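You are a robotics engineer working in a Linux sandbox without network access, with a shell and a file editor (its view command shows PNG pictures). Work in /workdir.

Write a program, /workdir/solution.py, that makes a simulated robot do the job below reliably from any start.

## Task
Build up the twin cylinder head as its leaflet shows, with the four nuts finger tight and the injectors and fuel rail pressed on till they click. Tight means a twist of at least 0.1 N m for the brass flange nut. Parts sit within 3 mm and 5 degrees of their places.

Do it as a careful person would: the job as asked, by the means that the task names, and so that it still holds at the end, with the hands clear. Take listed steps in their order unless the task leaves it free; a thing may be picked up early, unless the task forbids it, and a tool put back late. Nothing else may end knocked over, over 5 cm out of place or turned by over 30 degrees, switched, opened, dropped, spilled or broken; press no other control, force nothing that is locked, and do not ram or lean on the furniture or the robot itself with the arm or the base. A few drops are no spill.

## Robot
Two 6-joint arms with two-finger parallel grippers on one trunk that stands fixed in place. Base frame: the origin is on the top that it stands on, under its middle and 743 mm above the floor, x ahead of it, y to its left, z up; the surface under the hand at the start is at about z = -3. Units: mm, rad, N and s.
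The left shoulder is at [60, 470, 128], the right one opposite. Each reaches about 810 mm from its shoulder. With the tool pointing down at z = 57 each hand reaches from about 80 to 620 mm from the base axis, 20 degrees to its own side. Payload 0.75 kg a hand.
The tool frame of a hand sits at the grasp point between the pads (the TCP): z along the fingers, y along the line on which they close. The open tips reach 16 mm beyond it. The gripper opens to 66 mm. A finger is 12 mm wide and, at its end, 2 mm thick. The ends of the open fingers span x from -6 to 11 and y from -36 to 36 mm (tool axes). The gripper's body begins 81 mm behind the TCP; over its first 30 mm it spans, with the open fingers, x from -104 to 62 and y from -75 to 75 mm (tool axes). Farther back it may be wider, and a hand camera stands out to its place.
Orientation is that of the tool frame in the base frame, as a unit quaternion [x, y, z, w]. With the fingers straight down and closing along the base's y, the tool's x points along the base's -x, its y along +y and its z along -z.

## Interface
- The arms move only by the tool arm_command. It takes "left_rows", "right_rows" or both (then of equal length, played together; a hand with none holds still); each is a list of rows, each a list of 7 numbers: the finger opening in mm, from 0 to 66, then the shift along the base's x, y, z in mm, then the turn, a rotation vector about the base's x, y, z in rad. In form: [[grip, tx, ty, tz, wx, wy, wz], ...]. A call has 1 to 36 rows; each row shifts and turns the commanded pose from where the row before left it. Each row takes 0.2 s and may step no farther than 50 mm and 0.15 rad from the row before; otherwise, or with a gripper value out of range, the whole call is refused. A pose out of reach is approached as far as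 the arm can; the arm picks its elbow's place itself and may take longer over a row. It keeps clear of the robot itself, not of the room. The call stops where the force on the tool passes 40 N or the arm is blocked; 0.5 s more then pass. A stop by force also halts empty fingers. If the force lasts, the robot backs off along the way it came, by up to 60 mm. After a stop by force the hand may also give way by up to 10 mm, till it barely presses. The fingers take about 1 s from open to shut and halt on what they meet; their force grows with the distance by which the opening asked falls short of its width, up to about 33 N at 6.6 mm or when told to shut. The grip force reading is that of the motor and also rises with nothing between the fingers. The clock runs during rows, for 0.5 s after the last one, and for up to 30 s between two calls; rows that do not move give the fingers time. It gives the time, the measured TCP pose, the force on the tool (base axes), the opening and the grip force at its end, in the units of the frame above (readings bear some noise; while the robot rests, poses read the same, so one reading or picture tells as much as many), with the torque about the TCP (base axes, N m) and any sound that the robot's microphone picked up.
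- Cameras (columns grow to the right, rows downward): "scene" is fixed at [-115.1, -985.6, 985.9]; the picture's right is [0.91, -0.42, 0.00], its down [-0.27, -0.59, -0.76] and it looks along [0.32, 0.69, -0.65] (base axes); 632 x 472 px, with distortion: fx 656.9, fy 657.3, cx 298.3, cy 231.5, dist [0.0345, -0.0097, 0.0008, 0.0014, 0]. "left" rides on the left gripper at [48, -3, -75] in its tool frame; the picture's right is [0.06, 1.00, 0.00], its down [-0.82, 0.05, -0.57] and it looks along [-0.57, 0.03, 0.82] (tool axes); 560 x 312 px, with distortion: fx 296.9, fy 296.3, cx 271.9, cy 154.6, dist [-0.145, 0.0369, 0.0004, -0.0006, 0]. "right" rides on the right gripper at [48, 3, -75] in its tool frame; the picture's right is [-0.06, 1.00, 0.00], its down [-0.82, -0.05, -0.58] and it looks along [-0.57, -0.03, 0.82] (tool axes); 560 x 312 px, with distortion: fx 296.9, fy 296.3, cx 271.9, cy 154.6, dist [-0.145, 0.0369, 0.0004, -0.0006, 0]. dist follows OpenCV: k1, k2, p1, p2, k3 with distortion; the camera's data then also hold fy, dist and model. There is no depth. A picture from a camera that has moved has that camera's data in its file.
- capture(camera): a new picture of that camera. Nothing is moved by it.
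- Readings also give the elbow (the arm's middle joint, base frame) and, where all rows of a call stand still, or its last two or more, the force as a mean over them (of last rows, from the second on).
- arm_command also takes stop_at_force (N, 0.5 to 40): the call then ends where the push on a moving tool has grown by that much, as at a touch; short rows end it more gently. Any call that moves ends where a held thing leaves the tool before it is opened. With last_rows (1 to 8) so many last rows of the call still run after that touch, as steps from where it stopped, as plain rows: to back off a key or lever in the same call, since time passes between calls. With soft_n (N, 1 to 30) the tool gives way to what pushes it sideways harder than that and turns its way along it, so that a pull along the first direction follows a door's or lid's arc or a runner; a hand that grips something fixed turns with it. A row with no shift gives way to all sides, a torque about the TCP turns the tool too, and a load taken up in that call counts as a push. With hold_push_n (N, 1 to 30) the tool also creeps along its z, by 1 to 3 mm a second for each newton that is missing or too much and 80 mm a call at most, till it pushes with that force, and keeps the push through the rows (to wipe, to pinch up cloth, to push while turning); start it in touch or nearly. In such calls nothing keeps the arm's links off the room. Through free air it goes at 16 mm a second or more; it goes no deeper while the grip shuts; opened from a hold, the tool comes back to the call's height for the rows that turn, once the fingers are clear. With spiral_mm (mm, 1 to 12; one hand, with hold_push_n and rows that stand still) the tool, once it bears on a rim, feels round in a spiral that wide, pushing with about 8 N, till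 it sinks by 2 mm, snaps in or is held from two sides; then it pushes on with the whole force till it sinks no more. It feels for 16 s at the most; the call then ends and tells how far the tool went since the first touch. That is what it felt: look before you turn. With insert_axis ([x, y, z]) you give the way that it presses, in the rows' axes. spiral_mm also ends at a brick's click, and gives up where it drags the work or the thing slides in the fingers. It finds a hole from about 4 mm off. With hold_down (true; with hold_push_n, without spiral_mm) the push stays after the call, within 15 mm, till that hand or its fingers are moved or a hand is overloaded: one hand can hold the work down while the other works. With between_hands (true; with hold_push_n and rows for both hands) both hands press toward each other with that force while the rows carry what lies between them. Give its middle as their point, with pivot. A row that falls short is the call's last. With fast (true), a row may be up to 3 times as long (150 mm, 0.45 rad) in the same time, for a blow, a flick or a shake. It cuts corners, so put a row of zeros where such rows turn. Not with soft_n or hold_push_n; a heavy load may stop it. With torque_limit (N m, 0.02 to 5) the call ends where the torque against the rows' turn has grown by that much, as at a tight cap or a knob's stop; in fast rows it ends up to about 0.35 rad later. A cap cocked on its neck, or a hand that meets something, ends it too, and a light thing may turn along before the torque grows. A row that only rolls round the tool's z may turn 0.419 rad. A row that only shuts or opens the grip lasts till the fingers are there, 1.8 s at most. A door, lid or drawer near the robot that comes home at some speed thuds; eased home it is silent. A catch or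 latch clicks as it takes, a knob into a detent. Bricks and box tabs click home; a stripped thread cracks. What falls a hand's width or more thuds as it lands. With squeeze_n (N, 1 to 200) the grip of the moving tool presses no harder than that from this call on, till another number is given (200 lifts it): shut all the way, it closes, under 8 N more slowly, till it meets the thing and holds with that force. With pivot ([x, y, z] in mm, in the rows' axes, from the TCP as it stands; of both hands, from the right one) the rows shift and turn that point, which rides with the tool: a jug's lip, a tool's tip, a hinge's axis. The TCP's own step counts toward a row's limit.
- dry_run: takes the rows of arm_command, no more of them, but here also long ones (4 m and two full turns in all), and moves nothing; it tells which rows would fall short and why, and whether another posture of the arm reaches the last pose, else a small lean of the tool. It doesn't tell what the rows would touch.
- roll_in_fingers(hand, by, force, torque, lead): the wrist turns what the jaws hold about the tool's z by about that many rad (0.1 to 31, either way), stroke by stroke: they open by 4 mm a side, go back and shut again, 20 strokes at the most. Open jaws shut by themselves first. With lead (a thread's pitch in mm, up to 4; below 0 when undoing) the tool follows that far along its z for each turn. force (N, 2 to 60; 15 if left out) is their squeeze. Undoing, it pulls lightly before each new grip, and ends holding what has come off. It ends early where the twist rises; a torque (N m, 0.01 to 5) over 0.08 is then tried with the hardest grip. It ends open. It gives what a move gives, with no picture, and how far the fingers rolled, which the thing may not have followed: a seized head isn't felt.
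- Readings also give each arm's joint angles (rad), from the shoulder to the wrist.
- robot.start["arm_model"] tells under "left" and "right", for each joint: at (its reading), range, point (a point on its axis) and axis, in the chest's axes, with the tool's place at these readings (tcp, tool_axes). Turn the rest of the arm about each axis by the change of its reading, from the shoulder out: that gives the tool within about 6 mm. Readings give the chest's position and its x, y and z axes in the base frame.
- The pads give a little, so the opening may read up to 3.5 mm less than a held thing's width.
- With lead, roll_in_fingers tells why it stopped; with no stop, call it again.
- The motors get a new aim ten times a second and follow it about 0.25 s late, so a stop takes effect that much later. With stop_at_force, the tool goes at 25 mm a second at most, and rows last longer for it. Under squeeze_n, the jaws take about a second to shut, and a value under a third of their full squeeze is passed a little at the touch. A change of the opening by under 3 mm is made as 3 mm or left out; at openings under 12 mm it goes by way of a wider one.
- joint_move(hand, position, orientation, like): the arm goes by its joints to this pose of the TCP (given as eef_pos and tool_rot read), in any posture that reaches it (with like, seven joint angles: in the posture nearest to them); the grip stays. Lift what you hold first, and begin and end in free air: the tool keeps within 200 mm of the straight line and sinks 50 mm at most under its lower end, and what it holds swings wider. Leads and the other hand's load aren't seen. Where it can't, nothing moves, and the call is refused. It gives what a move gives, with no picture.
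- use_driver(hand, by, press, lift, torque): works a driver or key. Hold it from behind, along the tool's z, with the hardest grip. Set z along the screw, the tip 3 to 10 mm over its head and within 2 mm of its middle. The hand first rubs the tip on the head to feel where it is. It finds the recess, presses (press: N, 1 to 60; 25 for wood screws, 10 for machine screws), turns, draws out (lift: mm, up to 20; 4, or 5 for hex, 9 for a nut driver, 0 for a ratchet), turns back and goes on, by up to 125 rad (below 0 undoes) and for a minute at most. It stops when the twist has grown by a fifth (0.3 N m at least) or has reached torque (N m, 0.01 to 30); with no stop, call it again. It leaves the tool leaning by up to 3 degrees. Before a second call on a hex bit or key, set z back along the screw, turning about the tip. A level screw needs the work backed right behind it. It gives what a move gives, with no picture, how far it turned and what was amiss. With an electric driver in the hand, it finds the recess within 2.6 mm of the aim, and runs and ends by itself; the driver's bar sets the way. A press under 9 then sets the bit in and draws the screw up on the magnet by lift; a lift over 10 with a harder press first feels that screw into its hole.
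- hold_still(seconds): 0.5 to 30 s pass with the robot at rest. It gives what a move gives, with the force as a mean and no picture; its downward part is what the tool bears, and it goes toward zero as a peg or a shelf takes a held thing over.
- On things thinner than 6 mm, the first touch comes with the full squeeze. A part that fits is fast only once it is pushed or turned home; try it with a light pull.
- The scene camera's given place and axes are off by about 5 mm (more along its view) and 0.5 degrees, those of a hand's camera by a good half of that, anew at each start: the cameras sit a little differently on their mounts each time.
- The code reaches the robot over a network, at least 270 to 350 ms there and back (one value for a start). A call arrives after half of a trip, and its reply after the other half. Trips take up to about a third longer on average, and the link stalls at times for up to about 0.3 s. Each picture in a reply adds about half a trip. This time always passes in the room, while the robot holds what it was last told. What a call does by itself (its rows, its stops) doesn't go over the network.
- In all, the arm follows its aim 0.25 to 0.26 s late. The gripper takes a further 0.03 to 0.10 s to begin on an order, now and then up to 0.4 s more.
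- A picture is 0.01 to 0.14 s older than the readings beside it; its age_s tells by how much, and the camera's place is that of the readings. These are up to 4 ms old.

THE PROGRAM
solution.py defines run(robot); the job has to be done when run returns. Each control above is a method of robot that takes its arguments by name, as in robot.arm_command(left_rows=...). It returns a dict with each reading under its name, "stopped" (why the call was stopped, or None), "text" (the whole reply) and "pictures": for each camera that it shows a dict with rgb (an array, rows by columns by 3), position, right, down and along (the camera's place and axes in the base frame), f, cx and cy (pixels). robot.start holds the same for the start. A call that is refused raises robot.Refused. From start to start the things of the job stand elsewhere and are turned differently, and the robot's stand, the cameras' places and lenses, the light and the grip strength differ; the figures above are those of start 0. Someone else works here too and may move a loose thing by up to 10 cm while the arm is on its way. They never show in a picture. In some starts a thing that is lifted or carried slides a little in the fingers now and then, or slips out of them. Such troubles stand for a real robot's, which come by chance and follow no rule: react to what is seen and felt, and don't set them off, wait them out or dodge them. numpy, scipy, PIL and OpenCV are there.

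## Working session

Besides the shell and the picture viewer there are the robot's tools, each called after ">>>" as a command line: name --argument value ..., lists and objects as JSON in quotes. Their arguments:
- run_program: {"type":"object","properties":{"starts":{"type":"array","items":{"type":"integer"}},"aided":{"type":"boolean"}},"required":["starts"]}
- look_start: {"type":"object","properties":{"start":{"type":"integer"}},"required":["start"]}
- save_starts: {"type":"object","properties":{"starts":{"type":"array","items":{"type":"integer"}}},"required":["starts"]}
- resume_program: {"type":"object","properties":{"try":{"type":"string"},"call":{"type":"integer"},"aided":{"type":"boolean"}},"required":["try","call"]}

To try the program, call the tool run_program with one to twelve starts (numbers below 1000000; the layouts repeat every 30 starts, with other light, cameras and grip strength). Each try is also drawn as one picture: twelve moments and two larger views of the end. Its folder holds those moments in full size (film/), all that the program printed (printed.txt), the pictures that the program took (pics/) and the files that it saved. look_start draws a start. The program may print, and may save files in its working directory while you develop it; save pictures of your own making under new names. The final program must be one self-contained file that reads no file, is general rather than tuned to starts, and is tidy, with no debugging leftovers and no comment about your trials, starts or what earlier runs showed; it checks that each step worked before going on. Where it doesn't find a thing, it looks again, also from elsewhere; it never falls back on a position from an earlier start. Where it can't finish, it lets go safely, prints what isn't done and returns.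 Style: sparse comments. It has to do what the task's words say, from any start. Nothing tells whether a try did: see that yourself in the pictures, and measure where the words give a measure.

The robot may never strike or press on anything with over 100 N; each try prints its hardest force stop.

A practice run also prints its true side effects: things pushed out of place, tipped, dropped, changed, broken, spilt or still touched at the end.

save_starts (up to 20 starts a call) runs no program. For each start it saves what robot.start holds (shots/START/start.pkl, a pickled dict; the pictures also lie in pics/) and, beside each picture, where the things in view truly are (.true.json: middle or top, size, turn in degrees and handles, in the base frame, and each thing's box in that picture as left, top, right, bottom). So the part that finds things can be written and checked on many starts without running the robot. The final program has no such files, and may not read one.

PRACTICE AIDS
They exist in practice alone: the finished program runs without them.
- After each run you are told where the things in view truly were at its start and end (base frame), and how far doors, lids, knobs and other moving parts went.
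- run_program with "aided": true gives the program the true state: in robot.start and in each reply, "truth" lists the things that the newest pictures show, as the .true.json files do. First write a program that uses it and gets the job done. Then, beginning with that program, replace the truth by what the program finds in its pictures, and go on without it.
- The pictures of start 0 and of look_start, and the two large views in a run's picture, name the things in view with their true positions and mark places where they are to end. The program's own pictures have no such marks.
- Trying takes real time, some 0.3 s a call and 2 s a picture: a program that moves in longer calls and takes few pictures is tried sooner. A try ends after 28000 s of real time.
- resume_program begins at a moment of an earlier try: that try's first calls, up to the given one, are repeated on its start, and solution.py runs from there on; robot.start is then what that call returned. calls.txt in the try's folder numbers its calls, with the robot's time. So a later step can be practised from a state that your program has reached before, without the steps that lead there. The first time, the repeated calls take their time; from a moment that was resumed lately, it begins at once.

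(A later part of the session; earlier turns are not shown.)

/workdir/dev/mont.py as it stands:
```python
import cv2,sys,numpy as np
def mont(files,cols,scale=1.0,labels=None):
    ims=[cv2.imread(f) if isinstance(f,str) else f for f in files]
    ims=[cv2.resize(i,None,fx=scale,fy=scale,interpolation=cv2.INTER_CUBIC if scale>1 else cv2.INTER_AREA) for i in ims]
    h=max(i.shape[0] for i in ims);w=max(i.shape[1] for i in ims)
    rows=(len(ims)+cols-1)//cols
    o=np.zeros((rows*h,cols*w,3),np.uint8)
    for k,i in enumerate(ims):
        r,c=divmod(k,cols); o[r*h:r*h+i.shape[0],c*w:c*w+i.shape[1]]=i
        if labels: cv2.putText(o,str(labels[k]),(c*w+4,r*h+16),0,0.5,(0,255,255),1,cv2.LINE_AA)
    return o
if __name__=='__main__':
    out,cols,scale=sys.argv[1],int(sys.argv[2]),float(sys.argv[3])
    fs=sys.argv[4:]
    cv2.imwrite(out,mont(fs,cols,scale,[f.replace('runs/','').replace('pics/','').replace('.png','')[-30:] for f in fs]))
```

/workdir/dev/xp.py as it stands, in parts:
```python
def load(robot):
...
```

```bash
cd /workdir && cat runs/017_start19/dev.txt | cut -c1-700
```

```text
[0 t=0 r=0] start 19 [320.78  14.13  70.81  -0.04   0.97]
[8 t=15 r=8] at tcp [-56.6 400.6 -46.8] F [-0.2, 0.8, 2.6] M [0.05, 0.14, 0.02] gap 52.9 0.2 | tappet head [-59.6 400.6 -65.8] tool [ 2.9  0.2 19. ] yaw 126.0 tilt 0
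[10 t=16 r=9] shut tcp [-56.6 400.1 -47.1] F [-0.11, 0.29, 1.91] M [0.02, -0.03, 0.02] gap 29.4 33.0 | tappet head [-59.6 401.6 -65.8] tool [ 2.8  1.6 18.8] yaw 125.0 tilt 0
[12 t=19 r=12] lifted tcp [-55.3 400.    2.7] F [1.0, 0.5, -3.1] M [-0.05, -0.11, 0.0] gap 29.4 33.3 | tappet head [-58.6 400.7 -15.8] tool [ 3.2  0.8 18.6] yaw 126.0 tilt 0
[16 t=28 r=21] above tcp [  0.5 -24.1  72.4] F [-2.6, 4.9, -0.7] M [-0.05, -0.01, -0.02] gap 29.4 33.4 | tappet head [  1.  -18.1  52.2] tool [ 6.1  0.5 20.2] yaw 31.0 tilt 0
[18 t=30 r=23] hover tcp [  0.1 -23.4  35.6] F [4.0, -8.2, 0.9] M [0.14, 0.02, 0.03] gap 29.4 32.9 | tappet head [  0.  -18.1  14.2] tool [ 5.1  0.  21.4] yaw 31.0 tilt 1
[19 t=31 r=25] z0 tcp [ -0.1 -23.1  32.3] F [4.7, -7.9, 1.7] M [0.14, 0.07, 0.07] gap 29.4 33.4 | tappet head [  0.  -18.1  12.2] tool [ 5.1  0.  20. ] yaw 31.0 tilt 0
[20 t=32 r=26] z-3 tcp [ -0.6 -25.   31.1] F [1.6, -7.4, 7.6] M [0.14, 0.06, 0.0] gap 29.4 33.0 | tappet head [  0.1 -19.1  10.2] tool [ 6.1  0.6 20.8] yaw 31.0 tilt 0
[21 t=34 r=27] z-6 tcp [ -0.4 -25.4  26.9] F [2.8, -5.6, 3.0] M [0.02, 0.04, -0.01] gap 29.4 32.8 | tappet head [  0.1 -20.1   6.2] tool [ 5.6  0.4 20.6] yaw 31.0 tilt 0
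[22 t=35 r=28] z-10 tcp [ -0.3 -25.5  26. ] F [2.6, -6.7, 3.6] M [0.0, -0.03, -0.03] gap 29.4 33.2 | tappet head [  0.1 -20.1   5.2] tool [ 5.7  0.3 20.7] yaw 31.0 tilt 0
[23 t=36 r=29] z-14 tcp [ -0.4 -25.4  19.4] F [1.9, -3.4, 2.4] M [0.06, 0.02, 0.03] gap 29.4 32.9 | tappet head [  0.1 -20.1  -0.8] tool [ 5.4  0.4 20.2] yaw 31.0 tilt 0
[24 t=37 r=29] z-18 tcp [ -0.3 -25.6  17.9] F [1.6, -5.1, 13.7] M [0.29, 0.26, 0.04] gap 29.4 32.9 | tappet head [  0.1 -20.1  -2.8] tool [ 5.7  0.3 20.7] yaw 31.0 tilt 0
[26 t=38 r=31] open tcp [  2.3 -24.6  16.2] F [2.43, -4.7, 11.53] M [0.18, 0.34, 0.09] gap 42.0 0.3 | tappet head [  0.1 -20.1  -2.8] tool [ 4.7 -2.3 19. ] yaw 31.0 tilt 0
[28 t=41 r=33] away tcp [  0.5 -23.2  78.3] F [-3.8, 8.3, -2.6] M [-0.13, -0.04, 0.01] gap 42.4 0.1 | tappet head [  0.1 -20.1  -2.8] tool [ 3.6 -0.7 81. ] yaw 31.0 tilt 0
[36 t=54 r=41] at tcp [-137.3  240.6  -47.2] F [-0.8, 3.5, 0.3] M [-0.02, 0.01, 0.03] gap 53.3 0.1 | tappet head [-139.7  242.9  -65.8] tool [ 3.4  0.1 18.6] yaw -131.0 tilt 0
[38 t=55 r=43] shut tcp [-137.7  240.3  -47.2] F [-1.17, 1.87, 0.41] M [0.12, 0.11, 0.03] gap 29.6 32.7 | tappet head [-138.7  244.   -65.8] tool [ 3.2  2.  18.6] yaw -131.0 tilt 1
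[40 t=58 r=45] lifted tcp [-137.2  241.2    1. ] F [-0.3, 0.1, -4.7] M [-0.11, -0.08, -0.01] gap 29.6 33.5 | tappet head [-138.7  244.   -16.8] tool [ 3.   1.1 17.8] yaw -131.0 tilt 1
[44 t=65 r=52] above tcp [ 1.8 16.2 72.3] F [-2.5, 6.0, -2.9] M [-0.02, 0.03, -0.02] gap 29.6 33.0 | tappet head [ 2.3 20.  55.2] tool [ 3.8  0.5 17.1] yaw -179.0 tilt 1
[51 t=73 r=59] hover tcp [-0.3 18.7 33.3] F [-1.4, 2.3, -0.5] M [-0.12, -0.03, -0.04] gap 29.6 33.3 | tappet head [ 0.2 22.9 15.2] tool [ 4.1  0.5 18.1] yaw -179.0 tilt 1
[52 t=74 r=60] z0 tcp [-0.1 17.3 32.3] F [1.0, -1.6, 0.7] M [0.12, 0.05, 0.03] gap 29.6 32.6 | tappet head [ 0.3 20.9 14.2] tool [ 3.6  0.3 18.1] yaw -179.0 tilt 1
[53 t=75 r=61] z-3 tcp [-0.3 17.  30.2] F [0.8, -1.6, 1.3] M [0.16, 0.02, 0.0] gap 29.6 33.2 | tappet head [ 0.3 20.9 12.2] tool [ 3.9  0.6 18. ] yaw -179.0 tilt 1
[54 t=76 r=62] z-6 tcp [-0.1 16.6 27.1] F [1.5, -1.2, 1.0] M [0.13, 0.01, 0.0] gap 29.6 32.9 | tappet head [ 0.3 20.9  9.2] tool [ 4.3  0.4 17.9] yaw -179.0 tilt 1
[55 t=77 r=63] z-10 tcp [-0.1 16.7 23.2] F [0.6, -1.2, 1.8] M [0.14, 0.02, 0.0] gap 29.6 33.0 | tappet head [ 0.3 20.9  5.2] tool [ 4.2  0.4 18. ] yaw -179.0 tilt 1
[56 t=78 r=64] z-14 tcp [-0.2 16.8 17.9] F [0.6, -1.0, 1.2] M [0.16, 0.08, 0.0] gap 29.6 33.1 | tappet head [ 0.3 20.9  0.2] tool [ 4.1  0.5 17.7] yaw -179.0 tilt 1
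[57 t=80 r=65] z-18 tcp [-0.2 16.8 15.4] F [1.3, -0.7, 11.2] M [0.22, 0.25, 0.0] gap 29.6 32.7 | tappet head [ 0.3 20.9 -1.8] tool [ 4.1  0.5 17.2] yaw -179.0 tilt 1
[59 t=81 r=67] open tcp [ 3.  16.6 16. ] F [3.97, -2.4, 8.57] M [0.08, 0.19, 0.03] gap 40.9 0.0 | tappet head [ 0.3 20.9 -2.8] tool [ 4.4 -2.8 18.8] yaw -178.0 tilt 0
[61 t=84 r=69] away tcp [ 0.6 17.3 76.8] F [0.3, 0.2, -2.7] M [-0.1, -0.11, 0.06] gap 41.6 0.1 | tappet head [ 0.3 20.9 -2.8] tool [ 3.9 -0.4 79.6] yaw -178.0 tilt 0
[69 t=97 r=76] at tcp [-35.  317.4 -46.5] F [-3.7, 2.0, 0.6] M [0.07, 0.13, 0.02] gap 52.5 0.2 | tappet head [-36.9 319.5 -65.8] tool [ 2.9  0.3 19.3] yaw -111.0 tilt 0
[71 t=98 r=78] shut tcp [-33.  317.  -46.6] F [-3.38, 1.85, 2.0] M [0.02, -0.04, -0.03] gap 29.6 32.6 | tappet head [-35.  321.6 -65.8] tool [ 4.8  2.  19.1] yaw -111.0 tilt 0
[73 t=101 r=80] lifted tcp [-34.9 317.5   1.9] F [-0.3, -0.1, -3.2] M [-0.11, -0.1, 0.02] gap 29.6 32.6 | tappet head [-37.1 322.5 -16.8] tool [ 5.   2.2 18.8] yaw -111.0 tilt 0
[77 t=108 r=88] above tcp [ 0.2 54.6 70.6] F [0.0, 1.8, 0.1] M [0.0, 0.03, 0.01] gap 29.4 32.8 | tappet head [ 1.6 60.  52.2] tool [ 5.4  1.3 18.5] yaw -153.0 tilt 0
[80 t=112 r=91] hover tcp [-0.4 53.9 35.9] F [0.3, -0.2, 1.3] M [0.16, 0.07, 0.0] gap 29.4 32.6 | tappet head [ 0.6 59.  16.2] tool [ 5.1  1.  19.7] yaw -154.0 tilt 0
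[81 t=131 r=110]   ! arm_command {'the left tool went since the first touch': [-0.2, 0.0, -0.3]}
[81 t=131 r=110] t: 131.3
left_eef_pos: [324.7, 63.2, 86.1]
left_tool_rot: [0.735, 0.677, 0.02, 0.014]
left_force: [-4.1, 2.3, 2.2]
left_mean force: [-0.36, 0.58, 6.98]
left_moment: [-0.05, -0.01, 0.02]
left_finger_gap: 29.4
left_grasp_force: 32.9
left_joint angles: [1.012, 0.485, 0.0, 1.356, -0.047, 1.281, -0.628]
left_elbow: [162.0, 307.0, 366.0]
right_eef_pos: [333.7, -416.1, 329.4]
right_tool_rot: [-0.097, 0.991, 0.003, 0.091]
right_force: [2.5, 1.0, 1.5]
right_mean force: [3.15, 0.99, 2.24]
right_moment: [0.07, -0.08, -0.02]
right_finger_gap: 65.9
right_grasp_force: 0.0
right_joint angles: [0.204, -0.333, 0.0, 1.583, -0.014, 1.71, 0.005]
right_elbow: [18.9, -478.1, 431.1]
left joints allow a turn about the tool's z of: [2.443, -3.665]
the left tool went since the first touch: [-0.2, 0.0, -0.3]
chest position: [0.0, -0.1, 128.0]
chest axes: [[1.0, 0.0, 0.0], [0.0, 1.0, 0.0], [0.0, 0.0, 1.0]]
[81 t=131 r=110] spiral tcp [ 0.3 52.3 16.1] F [-0.36, 0.58, 6.98] M [-0.05, -0.01, 0.02] gap 29.4 32.9 | tappet head [ 0.7 58.  -1.8] tool [ 5.9  0.2 17.8] yaw -153.0 tilt 0
[82 t=132 r=111] zero tcp [ 0.3 52.3 16.1] F [-3.34, 3.09, 2.04] M [-0.07, -0.05, 0.02] gap 29.4 33.0 | tappet head [ 0.7 58.  -1.8] tool [ 5.9  0.2 17.8] yaw -153.0 tilt 0
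[84 t=134 r=113] open tcp [ 2.4 53.3 16.2] F [-2.05, 2.81, 1.17] M [0.04, 0.05, 0.0] gap 42.2 0.0 | tappet head [ 0.7 58.  -2.8] tool [ 4.8 -1.9 18.9] yaw -153.0 tilt 0
[86 t=136 r=115] away tcp [ 3.3 54.4 56.1] F [0.0, 0.1, -2.3] M [-0.14, -0.08, -0.01] gap 42.4 0.1 | tappet head [ 0.7 58.  -2.8] tool [ 3.9 -2.8 58.8] yaw -153.0 tilt 0
[86 t=136 r=115] {'name': 'camshaft', 'centre': [402.0, 348.0, 18.0], 'size': [249.0, 61.0, 61.0], 'yaw': 88.0, 'tilt': 13, 'foot_top_z': [-31.0, 67.0]}
[95 t=154 r=125] at tcp [ 66.  313.2 -44. ] F [-2.9, 2.3, 0.7] M [0.04, 0.17, 0.03] gap 45.4 0.1 | camshaft head [ 71.4 337.4 -52.8] tool [-24.1  -5.6   8.8] yaw 89.0 tilt 7
[97 t=155 r=127] shut tcp [ 67.8 313.3 -44.5] F [-2.52, 0.54, 0.42] M [0.2, 0.11, 0.01] gap 30.0 32.8 | camshaft head [ 69.4 337.3 -52.8] tool [-23.9  -1.8   8.3] yaw 88.0 tilt 10
[99 t=158 r=130] lifted tcp [ 66.1 314.2  -1.4] F [0.5, 0.4, -8.7] M [-0.08, -0.17, -0.03] gap 30.0 33.3 | camshaft head [ 67.3 338.2  -8.8] tool [-23.9  -1.6   7.5] yaw 88.0 tilt 11
[103 t=168 r=141] above tcp [ -0.9  37.3 108. ] F [-3.7, 6.9, -7.8] M [-0.02, 0.02, -0.03] gap 30.0 32.4 | camshaft head [  0.6  12.9 100.2] tool [-24.4   1.7   7.7] yaw -92.0 tilt 10
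[106 t=172 r=144] hover tcp [-0.1 35.5 80.3] F [0.9, -0.2, -4.4] M [0.17, 0.05, 0.01] gap 30.0 32.8 | camshaft head [-0.3 10.9 73.2] tool [-24.6  -0.1   7.1] yaw -92.0 tilt 10
[107 t=174 r=145] z30 tcp [-1.5 35.  66.5] F [1.1, -0.6, -4.3] M [0.11, 0.07, 0.0] gap 30.0 32.8 | camshaft head [-0.3 10.9 59.2] tool [-24.1   1.3   7.3] yaw -92.0 tilt 10
[108 t=175 r=146] z20 tcp [-0.9 35.9 57.7] F [0.7, -0.9, -3.7] M [0.13, 0.09, 0.01] gap 30.0 33.3 | camshaft head [ 0.7 11.9 50.2] tool [-24.    1.6   7.5] yaw -92.0 tilt 10
[109 t=176 r=148] z10 tcp [-1.1 36.3 47.4] F [-1.5, 0.5, -4.7] M [0.09, 0.09, -0.08] gap 30.0 32.9 | camshaft head [-0.3 11.9 40.2] tool [-24.4   0.8   7.2] yaw -92.0 tilt 10
[110 t=178 r=150] z5 tcp [-0.9 35.9 43.1] F [0.6, -0.9, -3.0] M [-0.03, 0.08, 0.0] gap 30.0 33.1 | camshaft head [ 0.7 11.9 37.2] tool [-24.    1.6   6. ] yaw -93.0 tilt 10
[111 t=179 r=151] z0 tcp [-0.7 35.7 39.6] F [-0.1, -0.6, -3.3] M [-0.03, 0.11, 0.05] gap 30.0 33.0 | camshaft head [-0.3 11.9 34.2] tool [-23.8   0.4   5.6] yaw -93.0 tilt 9
[112 t=181 r=152] z-3 tcp [-0.1 34.9 36.8] F [-0.3, 0.2, -3.4] M [0.13, 0.08, -0.06] gap 30.0 32.7 | camshaft head [ 0.7 10.9 32.2] tool [-23.9   0.9   4.8] yaw -93.0 tilt 9
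[114 t=182 r=154] open tcp [ 0.2 34.4 35.6] F [0.48, -1.69, 0.12] M [0.05, 0.06, 0.02] gap 34.0 0.1 | camshaft head [ 0.7 10.9 32.2] tool [-23.4   0.5   3.7] yaw -93.0 tilt 10
[116 t=185 r=156] away tcp [  0.6  34.3 106.7] F [-2.3, 6.0, -2.6] M [-0.14, -0.08, 0.03] gap 34.0 0.1 | camshaft head [ 0.7 10.9 32.2] tool [-22.2  -0.6  74.9] yaw -93.0 tilt 8
[127 t=204 r=168] at tcp [-141.8 -272.6  -57.5] F [0.4, 0.2, -3.6] M [0.11, -0.03, -0.05] gap 39.1 0.0 | cap head [-144.8 -273.8  -68.8] tool [ 3.2 -0.  11.4] yaw 108.0 tilt 0
[129 t=206 r=169] shut tcp [-141.3 -271.9  -56.1] F [0.78, 0.95, -1.09] M [-0.1, 0.07, 0.0] gap 16.6 32.9 | cap head [-144.9 -272.8  -68.8] tool [ 3.7  0.4 12.7] yaw 107.0 tilt 0
[131 t=208 r=172] lifted tcp [-141.2 -271.6   -7.3] F [-0.4, 0.1, -3.3] M [0.11, -0.09, 0.0] gap 16.6 32.8 | cap head [-144.9 -272.8  -19.8] tool [ 3.9  0.2 12.5] yaw 108.0 tilt 0
[132 t=212 r=175]   ! arm_command {'stopped': 'stopped in row 6 (right hand): the held thing left the tool; the commanded pose is now the measured one', 'heard': 'thud', 'stopped in row 6 (right hand)': 'the held thing left the tool; the commanded pose is now the measured one'}
[135 t=216 r=177] above tcp [  2.7 -90.9 108.2] F [-0.2, -0.4, 0.4] M [0.09, -0.11, 0.0] gap 0.0 25.7 | cap head [-140.6 -256.6  -68.8] tool [ 142.8 -165.8  177.4] yaw 62.0 tilt 0
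[140 t=222 r=181] hover tcp [  3.  -90.7  77.4] F [4.0, 5.6, 0.4] M [-0.09, 0.08, 0.02] gap 0.0 26.0 | cap head [-140.6 -256.6  -68.8] tool [ 143.5 -165.6  146.6] yaw 62.0 tilt 0
[141 t=224 r=182] z26 tcp [  2.6 -91.3  75.1] F [3.0, 4.5, 0.2] M [-0.09, 0.06, -0.03] gap 0.0 26.2 | cap head [-140.6 -256.6  -68.8] tool [ 143.2 -165.5  143.7] yaw 62.0 tilt 0
[142 t=225 r=183] z23 tcp [  2.6 -90.4  71.5] F [0.7, 1.7, 2.2] M [-0.09, 0.05, 0.01] gap 0.0 25.8 | cap head [-140.6 -256.6  -68.8] tool [ 143.2 -166.9  139.5] yaw 62.0 tilt 0
[143 t=226 r=183] z20 tcp [  3.1 -90.4  69.1] F [0.3, 0.8, 0.9] M [-0.06, 0.1, 0.01] gap 0.0 25.8 | cap head [-140.6 -256.6  -68.8] tool [ 143.9 -166.7  137. ] yaw 62.0 tilt 0
[144 t=228 r=184] z15 tcp [  2.9 -90.8  64.4] F [1.2, -0.5, 1.9] M [-0.07, 0.09, -0.01] gap 0.0 25.6 | cap head [-140.6 -256.6  -68.8] tool [ 143.8 -166.4  132. ] yaw 62.0 tilt 0
[145 t=230 r=185] z10 tcp [  3.3 -90.2  59. ] F [1.4, -0.8, 1.7] M [-0.02, 0.08, 0.0] gap 0.0 26.1 | cap head [-140.6 -256.6  -68.8] tool [ 144.2 -167.2  126.5] yaw 62.0 tilt 0
[146 t=231 r=186] z5 tcp [  2.7 -91.1  54. ] F [0.1, 1.0, 3.8] M [-0.04, 0.11, 0.01] gap 0.0 25.9 | cap head [-140.6 -256.6  -68.8] tool [ 143.4 -165.8  122.3] yaw 62.0 tilt 0
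[147 t=232 r=187] z0 tcp [  2.7 -91.2  54.1] F [-0.8, -1.8, 15.6] M [-0.18, 0.2, 0.02] gap 0.0 26.0 | cap head [-140.6 -256.6  -68.8] tool [ 143.7 -166.2  121.3] yaw 62.0 tilt 0
[148 t=246 r=202]   ! arm_command {'the right tool went since the first touch': [8.7, -4.3, -2.3]}
[148 t=246 r=202] t: 246.4
left_eef_pos: [338.0, 417.5, 330.3]
left_tool_rot: [0.098, 0.99, 0.015, 0.103]
left_force: [-1.6, 0.1, -1.3]
left_mean force: [-0.99, 0.38, -1.3]
left_moment: [-0.01, -0.02, -0.01]
left_finger_gap: 34.0
left_grasp_force: 0.1
left_joint angles: [0.225, -0.333, 0.0, 1.583, -0.056, 1.691, 0.016]
left_elbow: [19.0, 479.1, 431.0]
right_eef_pos: [329.6, -83.1, 123.7]
right_tool_rot: [0.017, 1.0
[148 t=246 r=202] spiral tcp [ 11.6 -94.9  51.9] F [-1.31, -0.22, 8.35] M [-0.14, 0.1, 0.04] gap 0.0 25.8 | cap head [-140.6 -256.6  -68.8] tool [ 153.1 -161.9  119.2] yaw 62.0 tilt 0
[150 t=254 r=208] open tcp [ 10.7 -92.6  51.9] F [-0.05, 1.13, 5.2] M [0.28, 0.05, 0.04] gap 11.3 0.0 | cap head [-140.6 -256.6  -68.8] tool [ 152.6 -164.8  117.8] yaw 62.0 tilt 0
[152 t=256 r=211] away tcp [ 16.1 -98.  112.5] F [-0.4, -0.7, -2.8] M [0.15, -0.03, 0.02] gap 30.0 0.0 | cap head [ 190.5 -183.9  -68.8] tool [-174.4  -86.4  181. ] yaw 32.0 tilt 0
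[159 t=269 r=218] at tcp [ -78.4 -474.   -58.2] F [1.1, -0.5, 2.2] M [0.02, 0.09, -0.01] gap 33.0 0.1 | nut head [ -77.9 -474.   -71.8] tool [-0.5  0.  13.6] yaw -68.0 tilt 0
[161 t=270 r=220] shut tcp [ -78.2 -474.   -58.5] F [0.07, -0.33, 3.29] M [-0.01, 0.09, 0.0] gap 11.5 33.3 | nut head [ -77.9 -475.   -71.8] tool [-0.5 -1.  13.3] yaw -68.0 tilt 0
[163 t=273 r=223] lifted tcp [ -77.7 -474.1   -7.5] F [0.8, -0.4, -3.4] M [0.02, -0.13, -0.01] gap 11.5 32.8 | nut head [ -76.9 -475.   -20.8] tool [-0.9 -0.8 13.3] yaw -68.0 tilt 0
[167 t=282 r=232] above tcp [-21.1 -91.5 114.1] F [0.8, 0.2, 1.1] M [0.15, -0.05, -0.03] gap 11.5 32.6 | nut head [-19.9 -89.1 101.2] tool [-2.7  0.1 12.9] yaw -3.0 tilt 0
[174 t=289 r=239] hover tcp [-21.9 -90.5  77. ] F [3.3, 5.2, 0.2] M [0.07, -0.02, -0.03] gap 11.5 33.2 | nut head [-20.9 -88.1  64.2] tool [-2.5  0.4 12.8] yaw -3.0 tilt 0
[175 t=291 r=240] z1 tcp [-22.2 -90.7  75.2] F [1.1, 1.1, 1.6] M [-0.1, 0.01, 0.01] gap 11.5 32.7 | nut head [-20.9 -88.1  61.2] tool [-2.8  0.2 14. ] yaw -3.0 tilt 0
[176 t=292 r=242] z-2 tcp [-22.3 -90.9  72.6] F [0.4, 0.3, 11.6] M [-0.1, 0.08, -0.04] gap 11.5 32.4 | nut head [-20.9 -88.1  60.2] tool [-3.   0.2 12.4] yaw -3.0 tilt 0
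[177 t=294 r=243] z-5 tcp [-22.1 -90.5  71.4] F [-0.4, -0.2, 10.4] M [-0.1, 0.06, -0.01] gap 11.5 32.8 | nut head [-20.9 -88.1  60.2] tool [-2.5  0.2 11.2] yaw -3.0 tilt 0
[179 t=328 r=268]   ! roll_in_fingers {'fingers rolled': 3.002, 'strokes': 3}
[179 t=328 r=268] t: 328.0
left_eef_pos: [338.1, 417.5, 330.3]
left_tool_rot: [0.098, 0.99, 0.015, 0.103]
left_force: [-1.2, 1.2, -1.8]
left_mean force: [-0.95, 0.63, -1.12]
left_moment: [-0.03, -0.04, 0.0]
left_finger_gap: 34.0
left_grasp_force: 0.1
left_joint angles: [0.225, -0.333, 0.0, 1.583, -0.056, 1.691, 0.016]
left_elbow: [19.0, 479.1, 431.0]
right_eef_pos: [298.2, -77.4, 152.0]
right_tool_rot: [-0.045, 0.999, -0.002, -0.003]
right_force: [-2.3, -3.0, -1.5]
right_mean force: [-1.57, -2.67, -0.95]
right_mo
[180 t=328 r=268] rolled tcp [-20.5 -90.7  79.4] F [-1.57, -2.67, -0.95] M [0.11, 0.01, -0.01] gap 65.5 0.1 | nut head [-21.8 -91.2  60.2] tool [ 1.2 -0.5 19.2] yaw -175.0 tilt 0
[180 t=328 r=268] [1.02 0.36 1.32 0.   1.46 0.94]
[181 t=392 r=315]   ! roll_in_fingers {'fingers rolled': 13.265, 'strokes': 8}
[181 t=392 r=315] t: 392.1
left_eef_pos: [338.1, 417.5, 330.4]
left_tool_rot: [0.098, 0.99, 0.015, 0.104]
left_force: [-1.1, 0.8, -0.9]
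left_mean force: [-0.51, 0.29, -1.33]
left_moment: [-0.01, -0.01, 0.0]
left_finger_gap: 34.0
left_grasp_force: 0.0
left_joint angles: [0.225, -0.333, 0.0, 1.581, -0.056, 1.691, 0.016]
left_elbow: [19.0, 479.1, 431.0]
right_eef_pos: [295.1, -77.8, 142.1]
right_tool_rot: [0.719, 0.695, -0.008, 0.001]
right_force: [0.2, 0.6, 0.6]
right_mean force: [-0.37, -0.57, -1.29]
right_moment:
[182 t=392 r=316] rolled tcp [-23.6 -91.2  69.4] F [-0.37, -0.57, -1.29] M [0.03, -0.06, -0.03] gap 20.2 0.0 | nut head [-21.8 -91.2  57.2] tool [ 0.   2.  12.1] yaw 148.0 tilt 0
[182 t=392 r=316] [1.03 0.37 1.35 0.   1.44 2.63]
[183 t=452 r=359]   ! roll_in_fingers {'fingers rolled': 11.519, 'strokes': 7}
[183 t=452 r=359] t: 452.5
left_eef_pos: [338.1, 417.5, 330.4]
left_tool_rot: [0.098, 0.99, 0.015, 0.104]
left_force: [-1.3, 0.4, -1.3]
left_mean force: [-0.99, 0.47, -0.93]
left_moment: [-0.01, -0.02, -0.02]
left_finger_gap: 34.0
left_grasp_force: 0.1
left_joint angles: [0.225, -0.333, 0.0, 1.581, -0.056, 1.691, 0.016]
left_elbow: [19.0, 479.1, 431.0]
right_eef_pos: [296.2, -78.0, 145.2]
right_tool_rot: [0.731, 0.683, -0.009, 0.001]
right_force: [0.5, 0.2, -0.9]
right_mean force: [0.0, -0.03, -1.44]
right_moment
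[184 t=452 r=360] rolled tcp [-21.7 -91.6  72.9] F [0.0, -0.03, -1.44] M [0.14, -0.08, 0.02] gap 20.2 0.1 | nut head [-21.8 -91.2  55.2] tool [ 0.4  0.2 17.7] yaw -154.0 tilt 0
[184 t=452 r=360] [1.03 0.37 1.34 0.   1.45 2.67]
[185 t=454 r=361] zero tcp [-22.4 -91.3  72.9] F [0.45, 0.39, 0.52] M [-0.07, 0.05, 0.02] gap 11.8 32.9 | nut head [-21.8 -91.2  55.2] tool [ 0.1  0.8 17.7] yaw -154.0 tilt 0
[186 t=456 r=362]   ! arm_command {'stopped': 'stopped in row 4 (right hand): the held thing left the tool; the commanded pose is now the measured one', 'stopped in row 4 (right hand)': 'the held thing left the tool; the commanded pose is now the measured one'}
[187 t=456 r=363] away tcp [-21.2 -90.8 113.8] F [0.4, -0.5, -3.0] M [0.11, -0.07, 0.01] gap 0.0 25.3 | nut head [-21.8 -91.2  55.2] tool [-1.9 -0.7 58.6] yaw -157.0 tilt 0
[200 t=476 r=373] at tcp [-117.4 -335.8  -57.1] F [2.5, 3.5, -1.6] M [-0.08, 0.06, 0.04] gap 33.0 0.1 | nut head [-117.1 -335.6  -71.8] tool [-0.3 -0.  14.7] yaw 86.0 tilt 0
[202 t=477 r=375] shut tcp [-117.2 -336.5  -57.5] F [1.3, 2.14, -0.58] M [0.0, -0.02, 0.02] gap 11.8 33.1 | nut head [-116.1 -335.6  -71.8] tool [-1.4  0.2 14.3] yaw 86.0 tilt 0
[204 t=480 r=377] lifted tcp [-117.  -336.1   -7.2] F [0.4, 0.1, -4.4] M [0.04, -0.13, -0.01] gap 11.8 33.8 | nut head [-116.1 -335.6  -21.8] tool [-1.1  0.  14.6] yaw 86.0 tilt 0
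[208 t=488 r=385] above tcp [ 22.8 -90.2 113.9] F [-3.4, -5.5, -2.4] M [0.12, -0.05, 0.01] gap 11.8 33.6 | nut head [ 23.1 -88.2  99.2] tool [-1.9  0.7 14.7] yaw 118.0 tilt 0
[214 t=494 r=392] hover tcp [ 22.3 -91.   77.8] F [0.1, -0.4, 1.6] M [0.07, -0.07, -0.02] gap 11.5 33.1 | nut head [ 23.2 -90.2  63.2] tool [-1.1 -0.3 14.7] yaw 117.0 tilt 0
[215 t=496 r=393] z1 tcp [ 22.9 -91.3  74.8] F [0.5, 0.8, 5.4] M [-0.16, 0.08, -0.02] gap 11.8 32.9 | nut head [ 22.3 -91.2  60.2] tool [ 0.3  0.5 14.6] yaw 117.0 tilt 0
[216 t=498 r=395] z-2 tcp [ 22.8 -91.3  74.2] F [1.2, 1.0, 14.3] M [-0.16, 0.21, -0.02] gap 11.8 32.9 | nut head [ 22.3 -91.2  60.2] tool [ 0.2  0.5 14. ] yaw 117.0 tilt 0
[217 t=499 r=396] z-5 tcp [ 22.2 -91.3  74.5] F [0.0, 0.6, 15.9] M [-0.18, 0.22, -0.04] gap 11.8 32.9 | nut head [ 22.3 -91.2  60.2] tool [ 0.1 -0.  14.3] yaw 117.0 tilt 0
[219 t=530 r=418]   ! roll_in_fingers {'stopped': 'the arm has no room for the strokes', 'fingers rolled': 2.67, 'strokes': 5}
[219 t=530 r=418] t: 529.7
left_eef_pos: [338.1, 417.5, 330.5]
left_tool_rot: [0.098, 0.99, 0.015, 0.104]
left_force: [-1.2, 0.0, -0.7]
left_moment: [-0.01, -0.01, -0.02]
left_finger_gap: 34.0
left_grasp_force: 0.0
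left_joint angles: [0.225, -0.333, 0.0, 1.581, -0.056, 1.691, 0.016]
left_elbow: [19.0, 479.1, 431.0]
right_eef_pos: [340.3, -81.4, 151.3]
right_tool_rot: [0.77, 0.638, -0.006, 0.009]
right_force: [-3.1, -3.3, 0.7]
right_moment: [0.07, -0.1, -0.01]
right_finger_gap: 12.2
right_grasp_force: 13.0
right_j
[220 t=530 r=419] rolled tcp [ 22.5 -92.6  78.4] F [-3.1, -3.3, 0.7] M [0.07, -0.1, -0.01] gap 12.2 13.0 | nut head [ 22.3 -91.2  60.2] tool [ 1.5 -0.5 18.2] yaw -41.0 tilt 0
[220 t=530 r=419] [ 0.95  0.45  1.2  -0.01  1.51  2.71]
[221 t=562 r=437]   ! roll_in_fingers {'stopped': 'the grip shut on nothing', 'fingers rolled': 2.234, 'strokes': 2}
[221 t=562 r=437] t: 561.8
left_eef_pos: [338.1, 417.5, 330.5]
left_tool_rot: [0.098, 0.99, 0.015, 0.104]
left_force: [-1.2, -0.3, 0.2]
left_mean force: [-0.81, 0.66, -1.11]
left_moment: [-0.02, -0.03, 0.0]
left_finger_gap: 34.0
left_grasp_force: 0.0
left_joint angles: [0.225, -0.333, 0.0, 1.581, -0.056, 1.691, 0.016]
left_elbow: [19.0, 479.1, 431.0]
right_eef_pos: [339.1, -79.9, 153.3]
right_tool_rot: [-0.03, 1.0, -0.008, 0.0]
right_force: [-1.6, -1.3, 0.2]
right_mean force: [-1.67, -1.97, -0.91]
right_moment: [
[222 t=562 r=438] rolled tcp [ 20.4 -91.5  80.8] F [-1.67, -1.97, -0.91] M [0.09, -0.08, 0.01] gap 0.0 25.9 | nut head [ 22.3 -91.2  59.2] tool [-1.9  0.1 21.6] yaw -177.0 tilt 0
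[222 t=562 r=438] [ 0.95  0.45  1.19 -0.01  1.52  0.89]
[223 t=565 r=439]   ! roll_in_fingers {'stopped': 'the jaws are shut, and hold nothing', 'fingers rolled': 0.0, 'strokes': 0}
[223 t=565 r=439] t: 564.6
left_eef_pos: [338.1, 417.5, 330.5]
left_tool_rot: [0.098, 0.99, 0.015, 0.104]
left_force: [-1.4, 0.6, -1.2]
left_mean force: [-0.61, 0.11, -0.97]
left_moment: [0.0, -0.05, -0.02]
left_finger_gap: 34.0
left_grasp_force: 0.1
left_joint angles: [0.225, -0.333, 0.0, 1.581, -0.056, 1.691, 0.016]
left_elbow: [19.0, 479.1, 431.0]
right_eef_pos: [339.1, -79.9, 153.3]
right_tool_rot: [-0.03, 1.0, -0.008, 0.0]
right_force: [-2.1, -2.3, -0.5]
right_mean force: [-1.47, -1.96, -1.03]
right_moment: 
[224 t=565 r=440] rolled tcp [ 20.4 -91.5  80.8] F [-1.47, -1.96, -1.03] M [0.11, -0.04, 0.05] gap 0.0 26.1 | nut head [ 22.3 -91.2  59.2] tool [-1.9  0.1 21.6] yaw -177.0 tilt 0
[224 t=565 r=440] [ 0.95  0.45  1.19 -0.01  1.52  0.89]
[225 t=566 r=440] zero tcp [ 20.4 -91.5  80.8] F [-1.81, -1.91, -0.82] M [0.09, -0.06, -0.01] gap 0.0 26.3 | nut head [ 22.3 -91.2  59.2] tool [-1.9  0.1 21.6] yaw -177.0 tilt 0
[227 t=568 r=442] away tcp [ 22.2 -92.1 136.6] F [-3.9, -5.5, -2.7] M [0.15, -0.04, 0.02] gap 0.0 25.8 | nut head [ 22.3 -91.2  59.2] tool [ 1.1 -0.3 77.4] yaw -177.0 tilt 0
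[227 t=568 r=442] end cpu 2.5
```

```bash
cd /workdir && cat > dev/sh.py <<'E'
import sys,pickle,cv2,glob; sys.path.insert(0,'/workdir/dev')
from mont import mont
run=glob.glob('/workdir/runs/'+sys.argv[1])[0]; cols=int(sys.argv[2]); sc=float(sys.argv[3]); L=pickle.load(open(run+'/log.pkl','rb'))
ids=[]
for a in sys.argv[4:]:
    if '-' in a: x,y=map(int,a.split('-')); ids+=range(x,min(y+1,len(L)))
    else: ids.append(int(a))
S=[(f"{i} {L[i][3].get('tag','')}",cv2.imdecode(p['rgb'],1)) for i in ids for p in L[i][2]['pictures'].values()]
cv2.imwrite('/workdir/v/a.jpg',mont([s[1] for s in S],cols,sc,[s[0] for s in S]))
E
python3 dev/sh.py 017_start19 3 1 12 18 28 97 99 106 116 131 163 174 178 187; python3 - <<'E'
import pickle
for s in range(30):
    c=pickle.load(open(f'/workdir/cache/{s}.pkl','rb'))
    print([(t['name'][-6:],t['tilt']) for t in c['truth'] if t['tilt'] not in (0,90,97)],end='')
E
```

```text
[('mshaft', 9)][][('mshaft', 11)][('mshaft', 9)][('mshaft', 9)][('mshaft', 13)][('mshaft', 13)][('mshaft', 9)][][][][][('mshaft', 9)][('mshaft', 9)][('mshaft', 9)][('mshaft', 12)][][][][('mshaft', 13)][][('mshaft', 3)][('mshaft', 10)][('mshaft', 8)][][][('mshaft', 10)][][('mshaft', 8)][('mshaft', 9)]
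```

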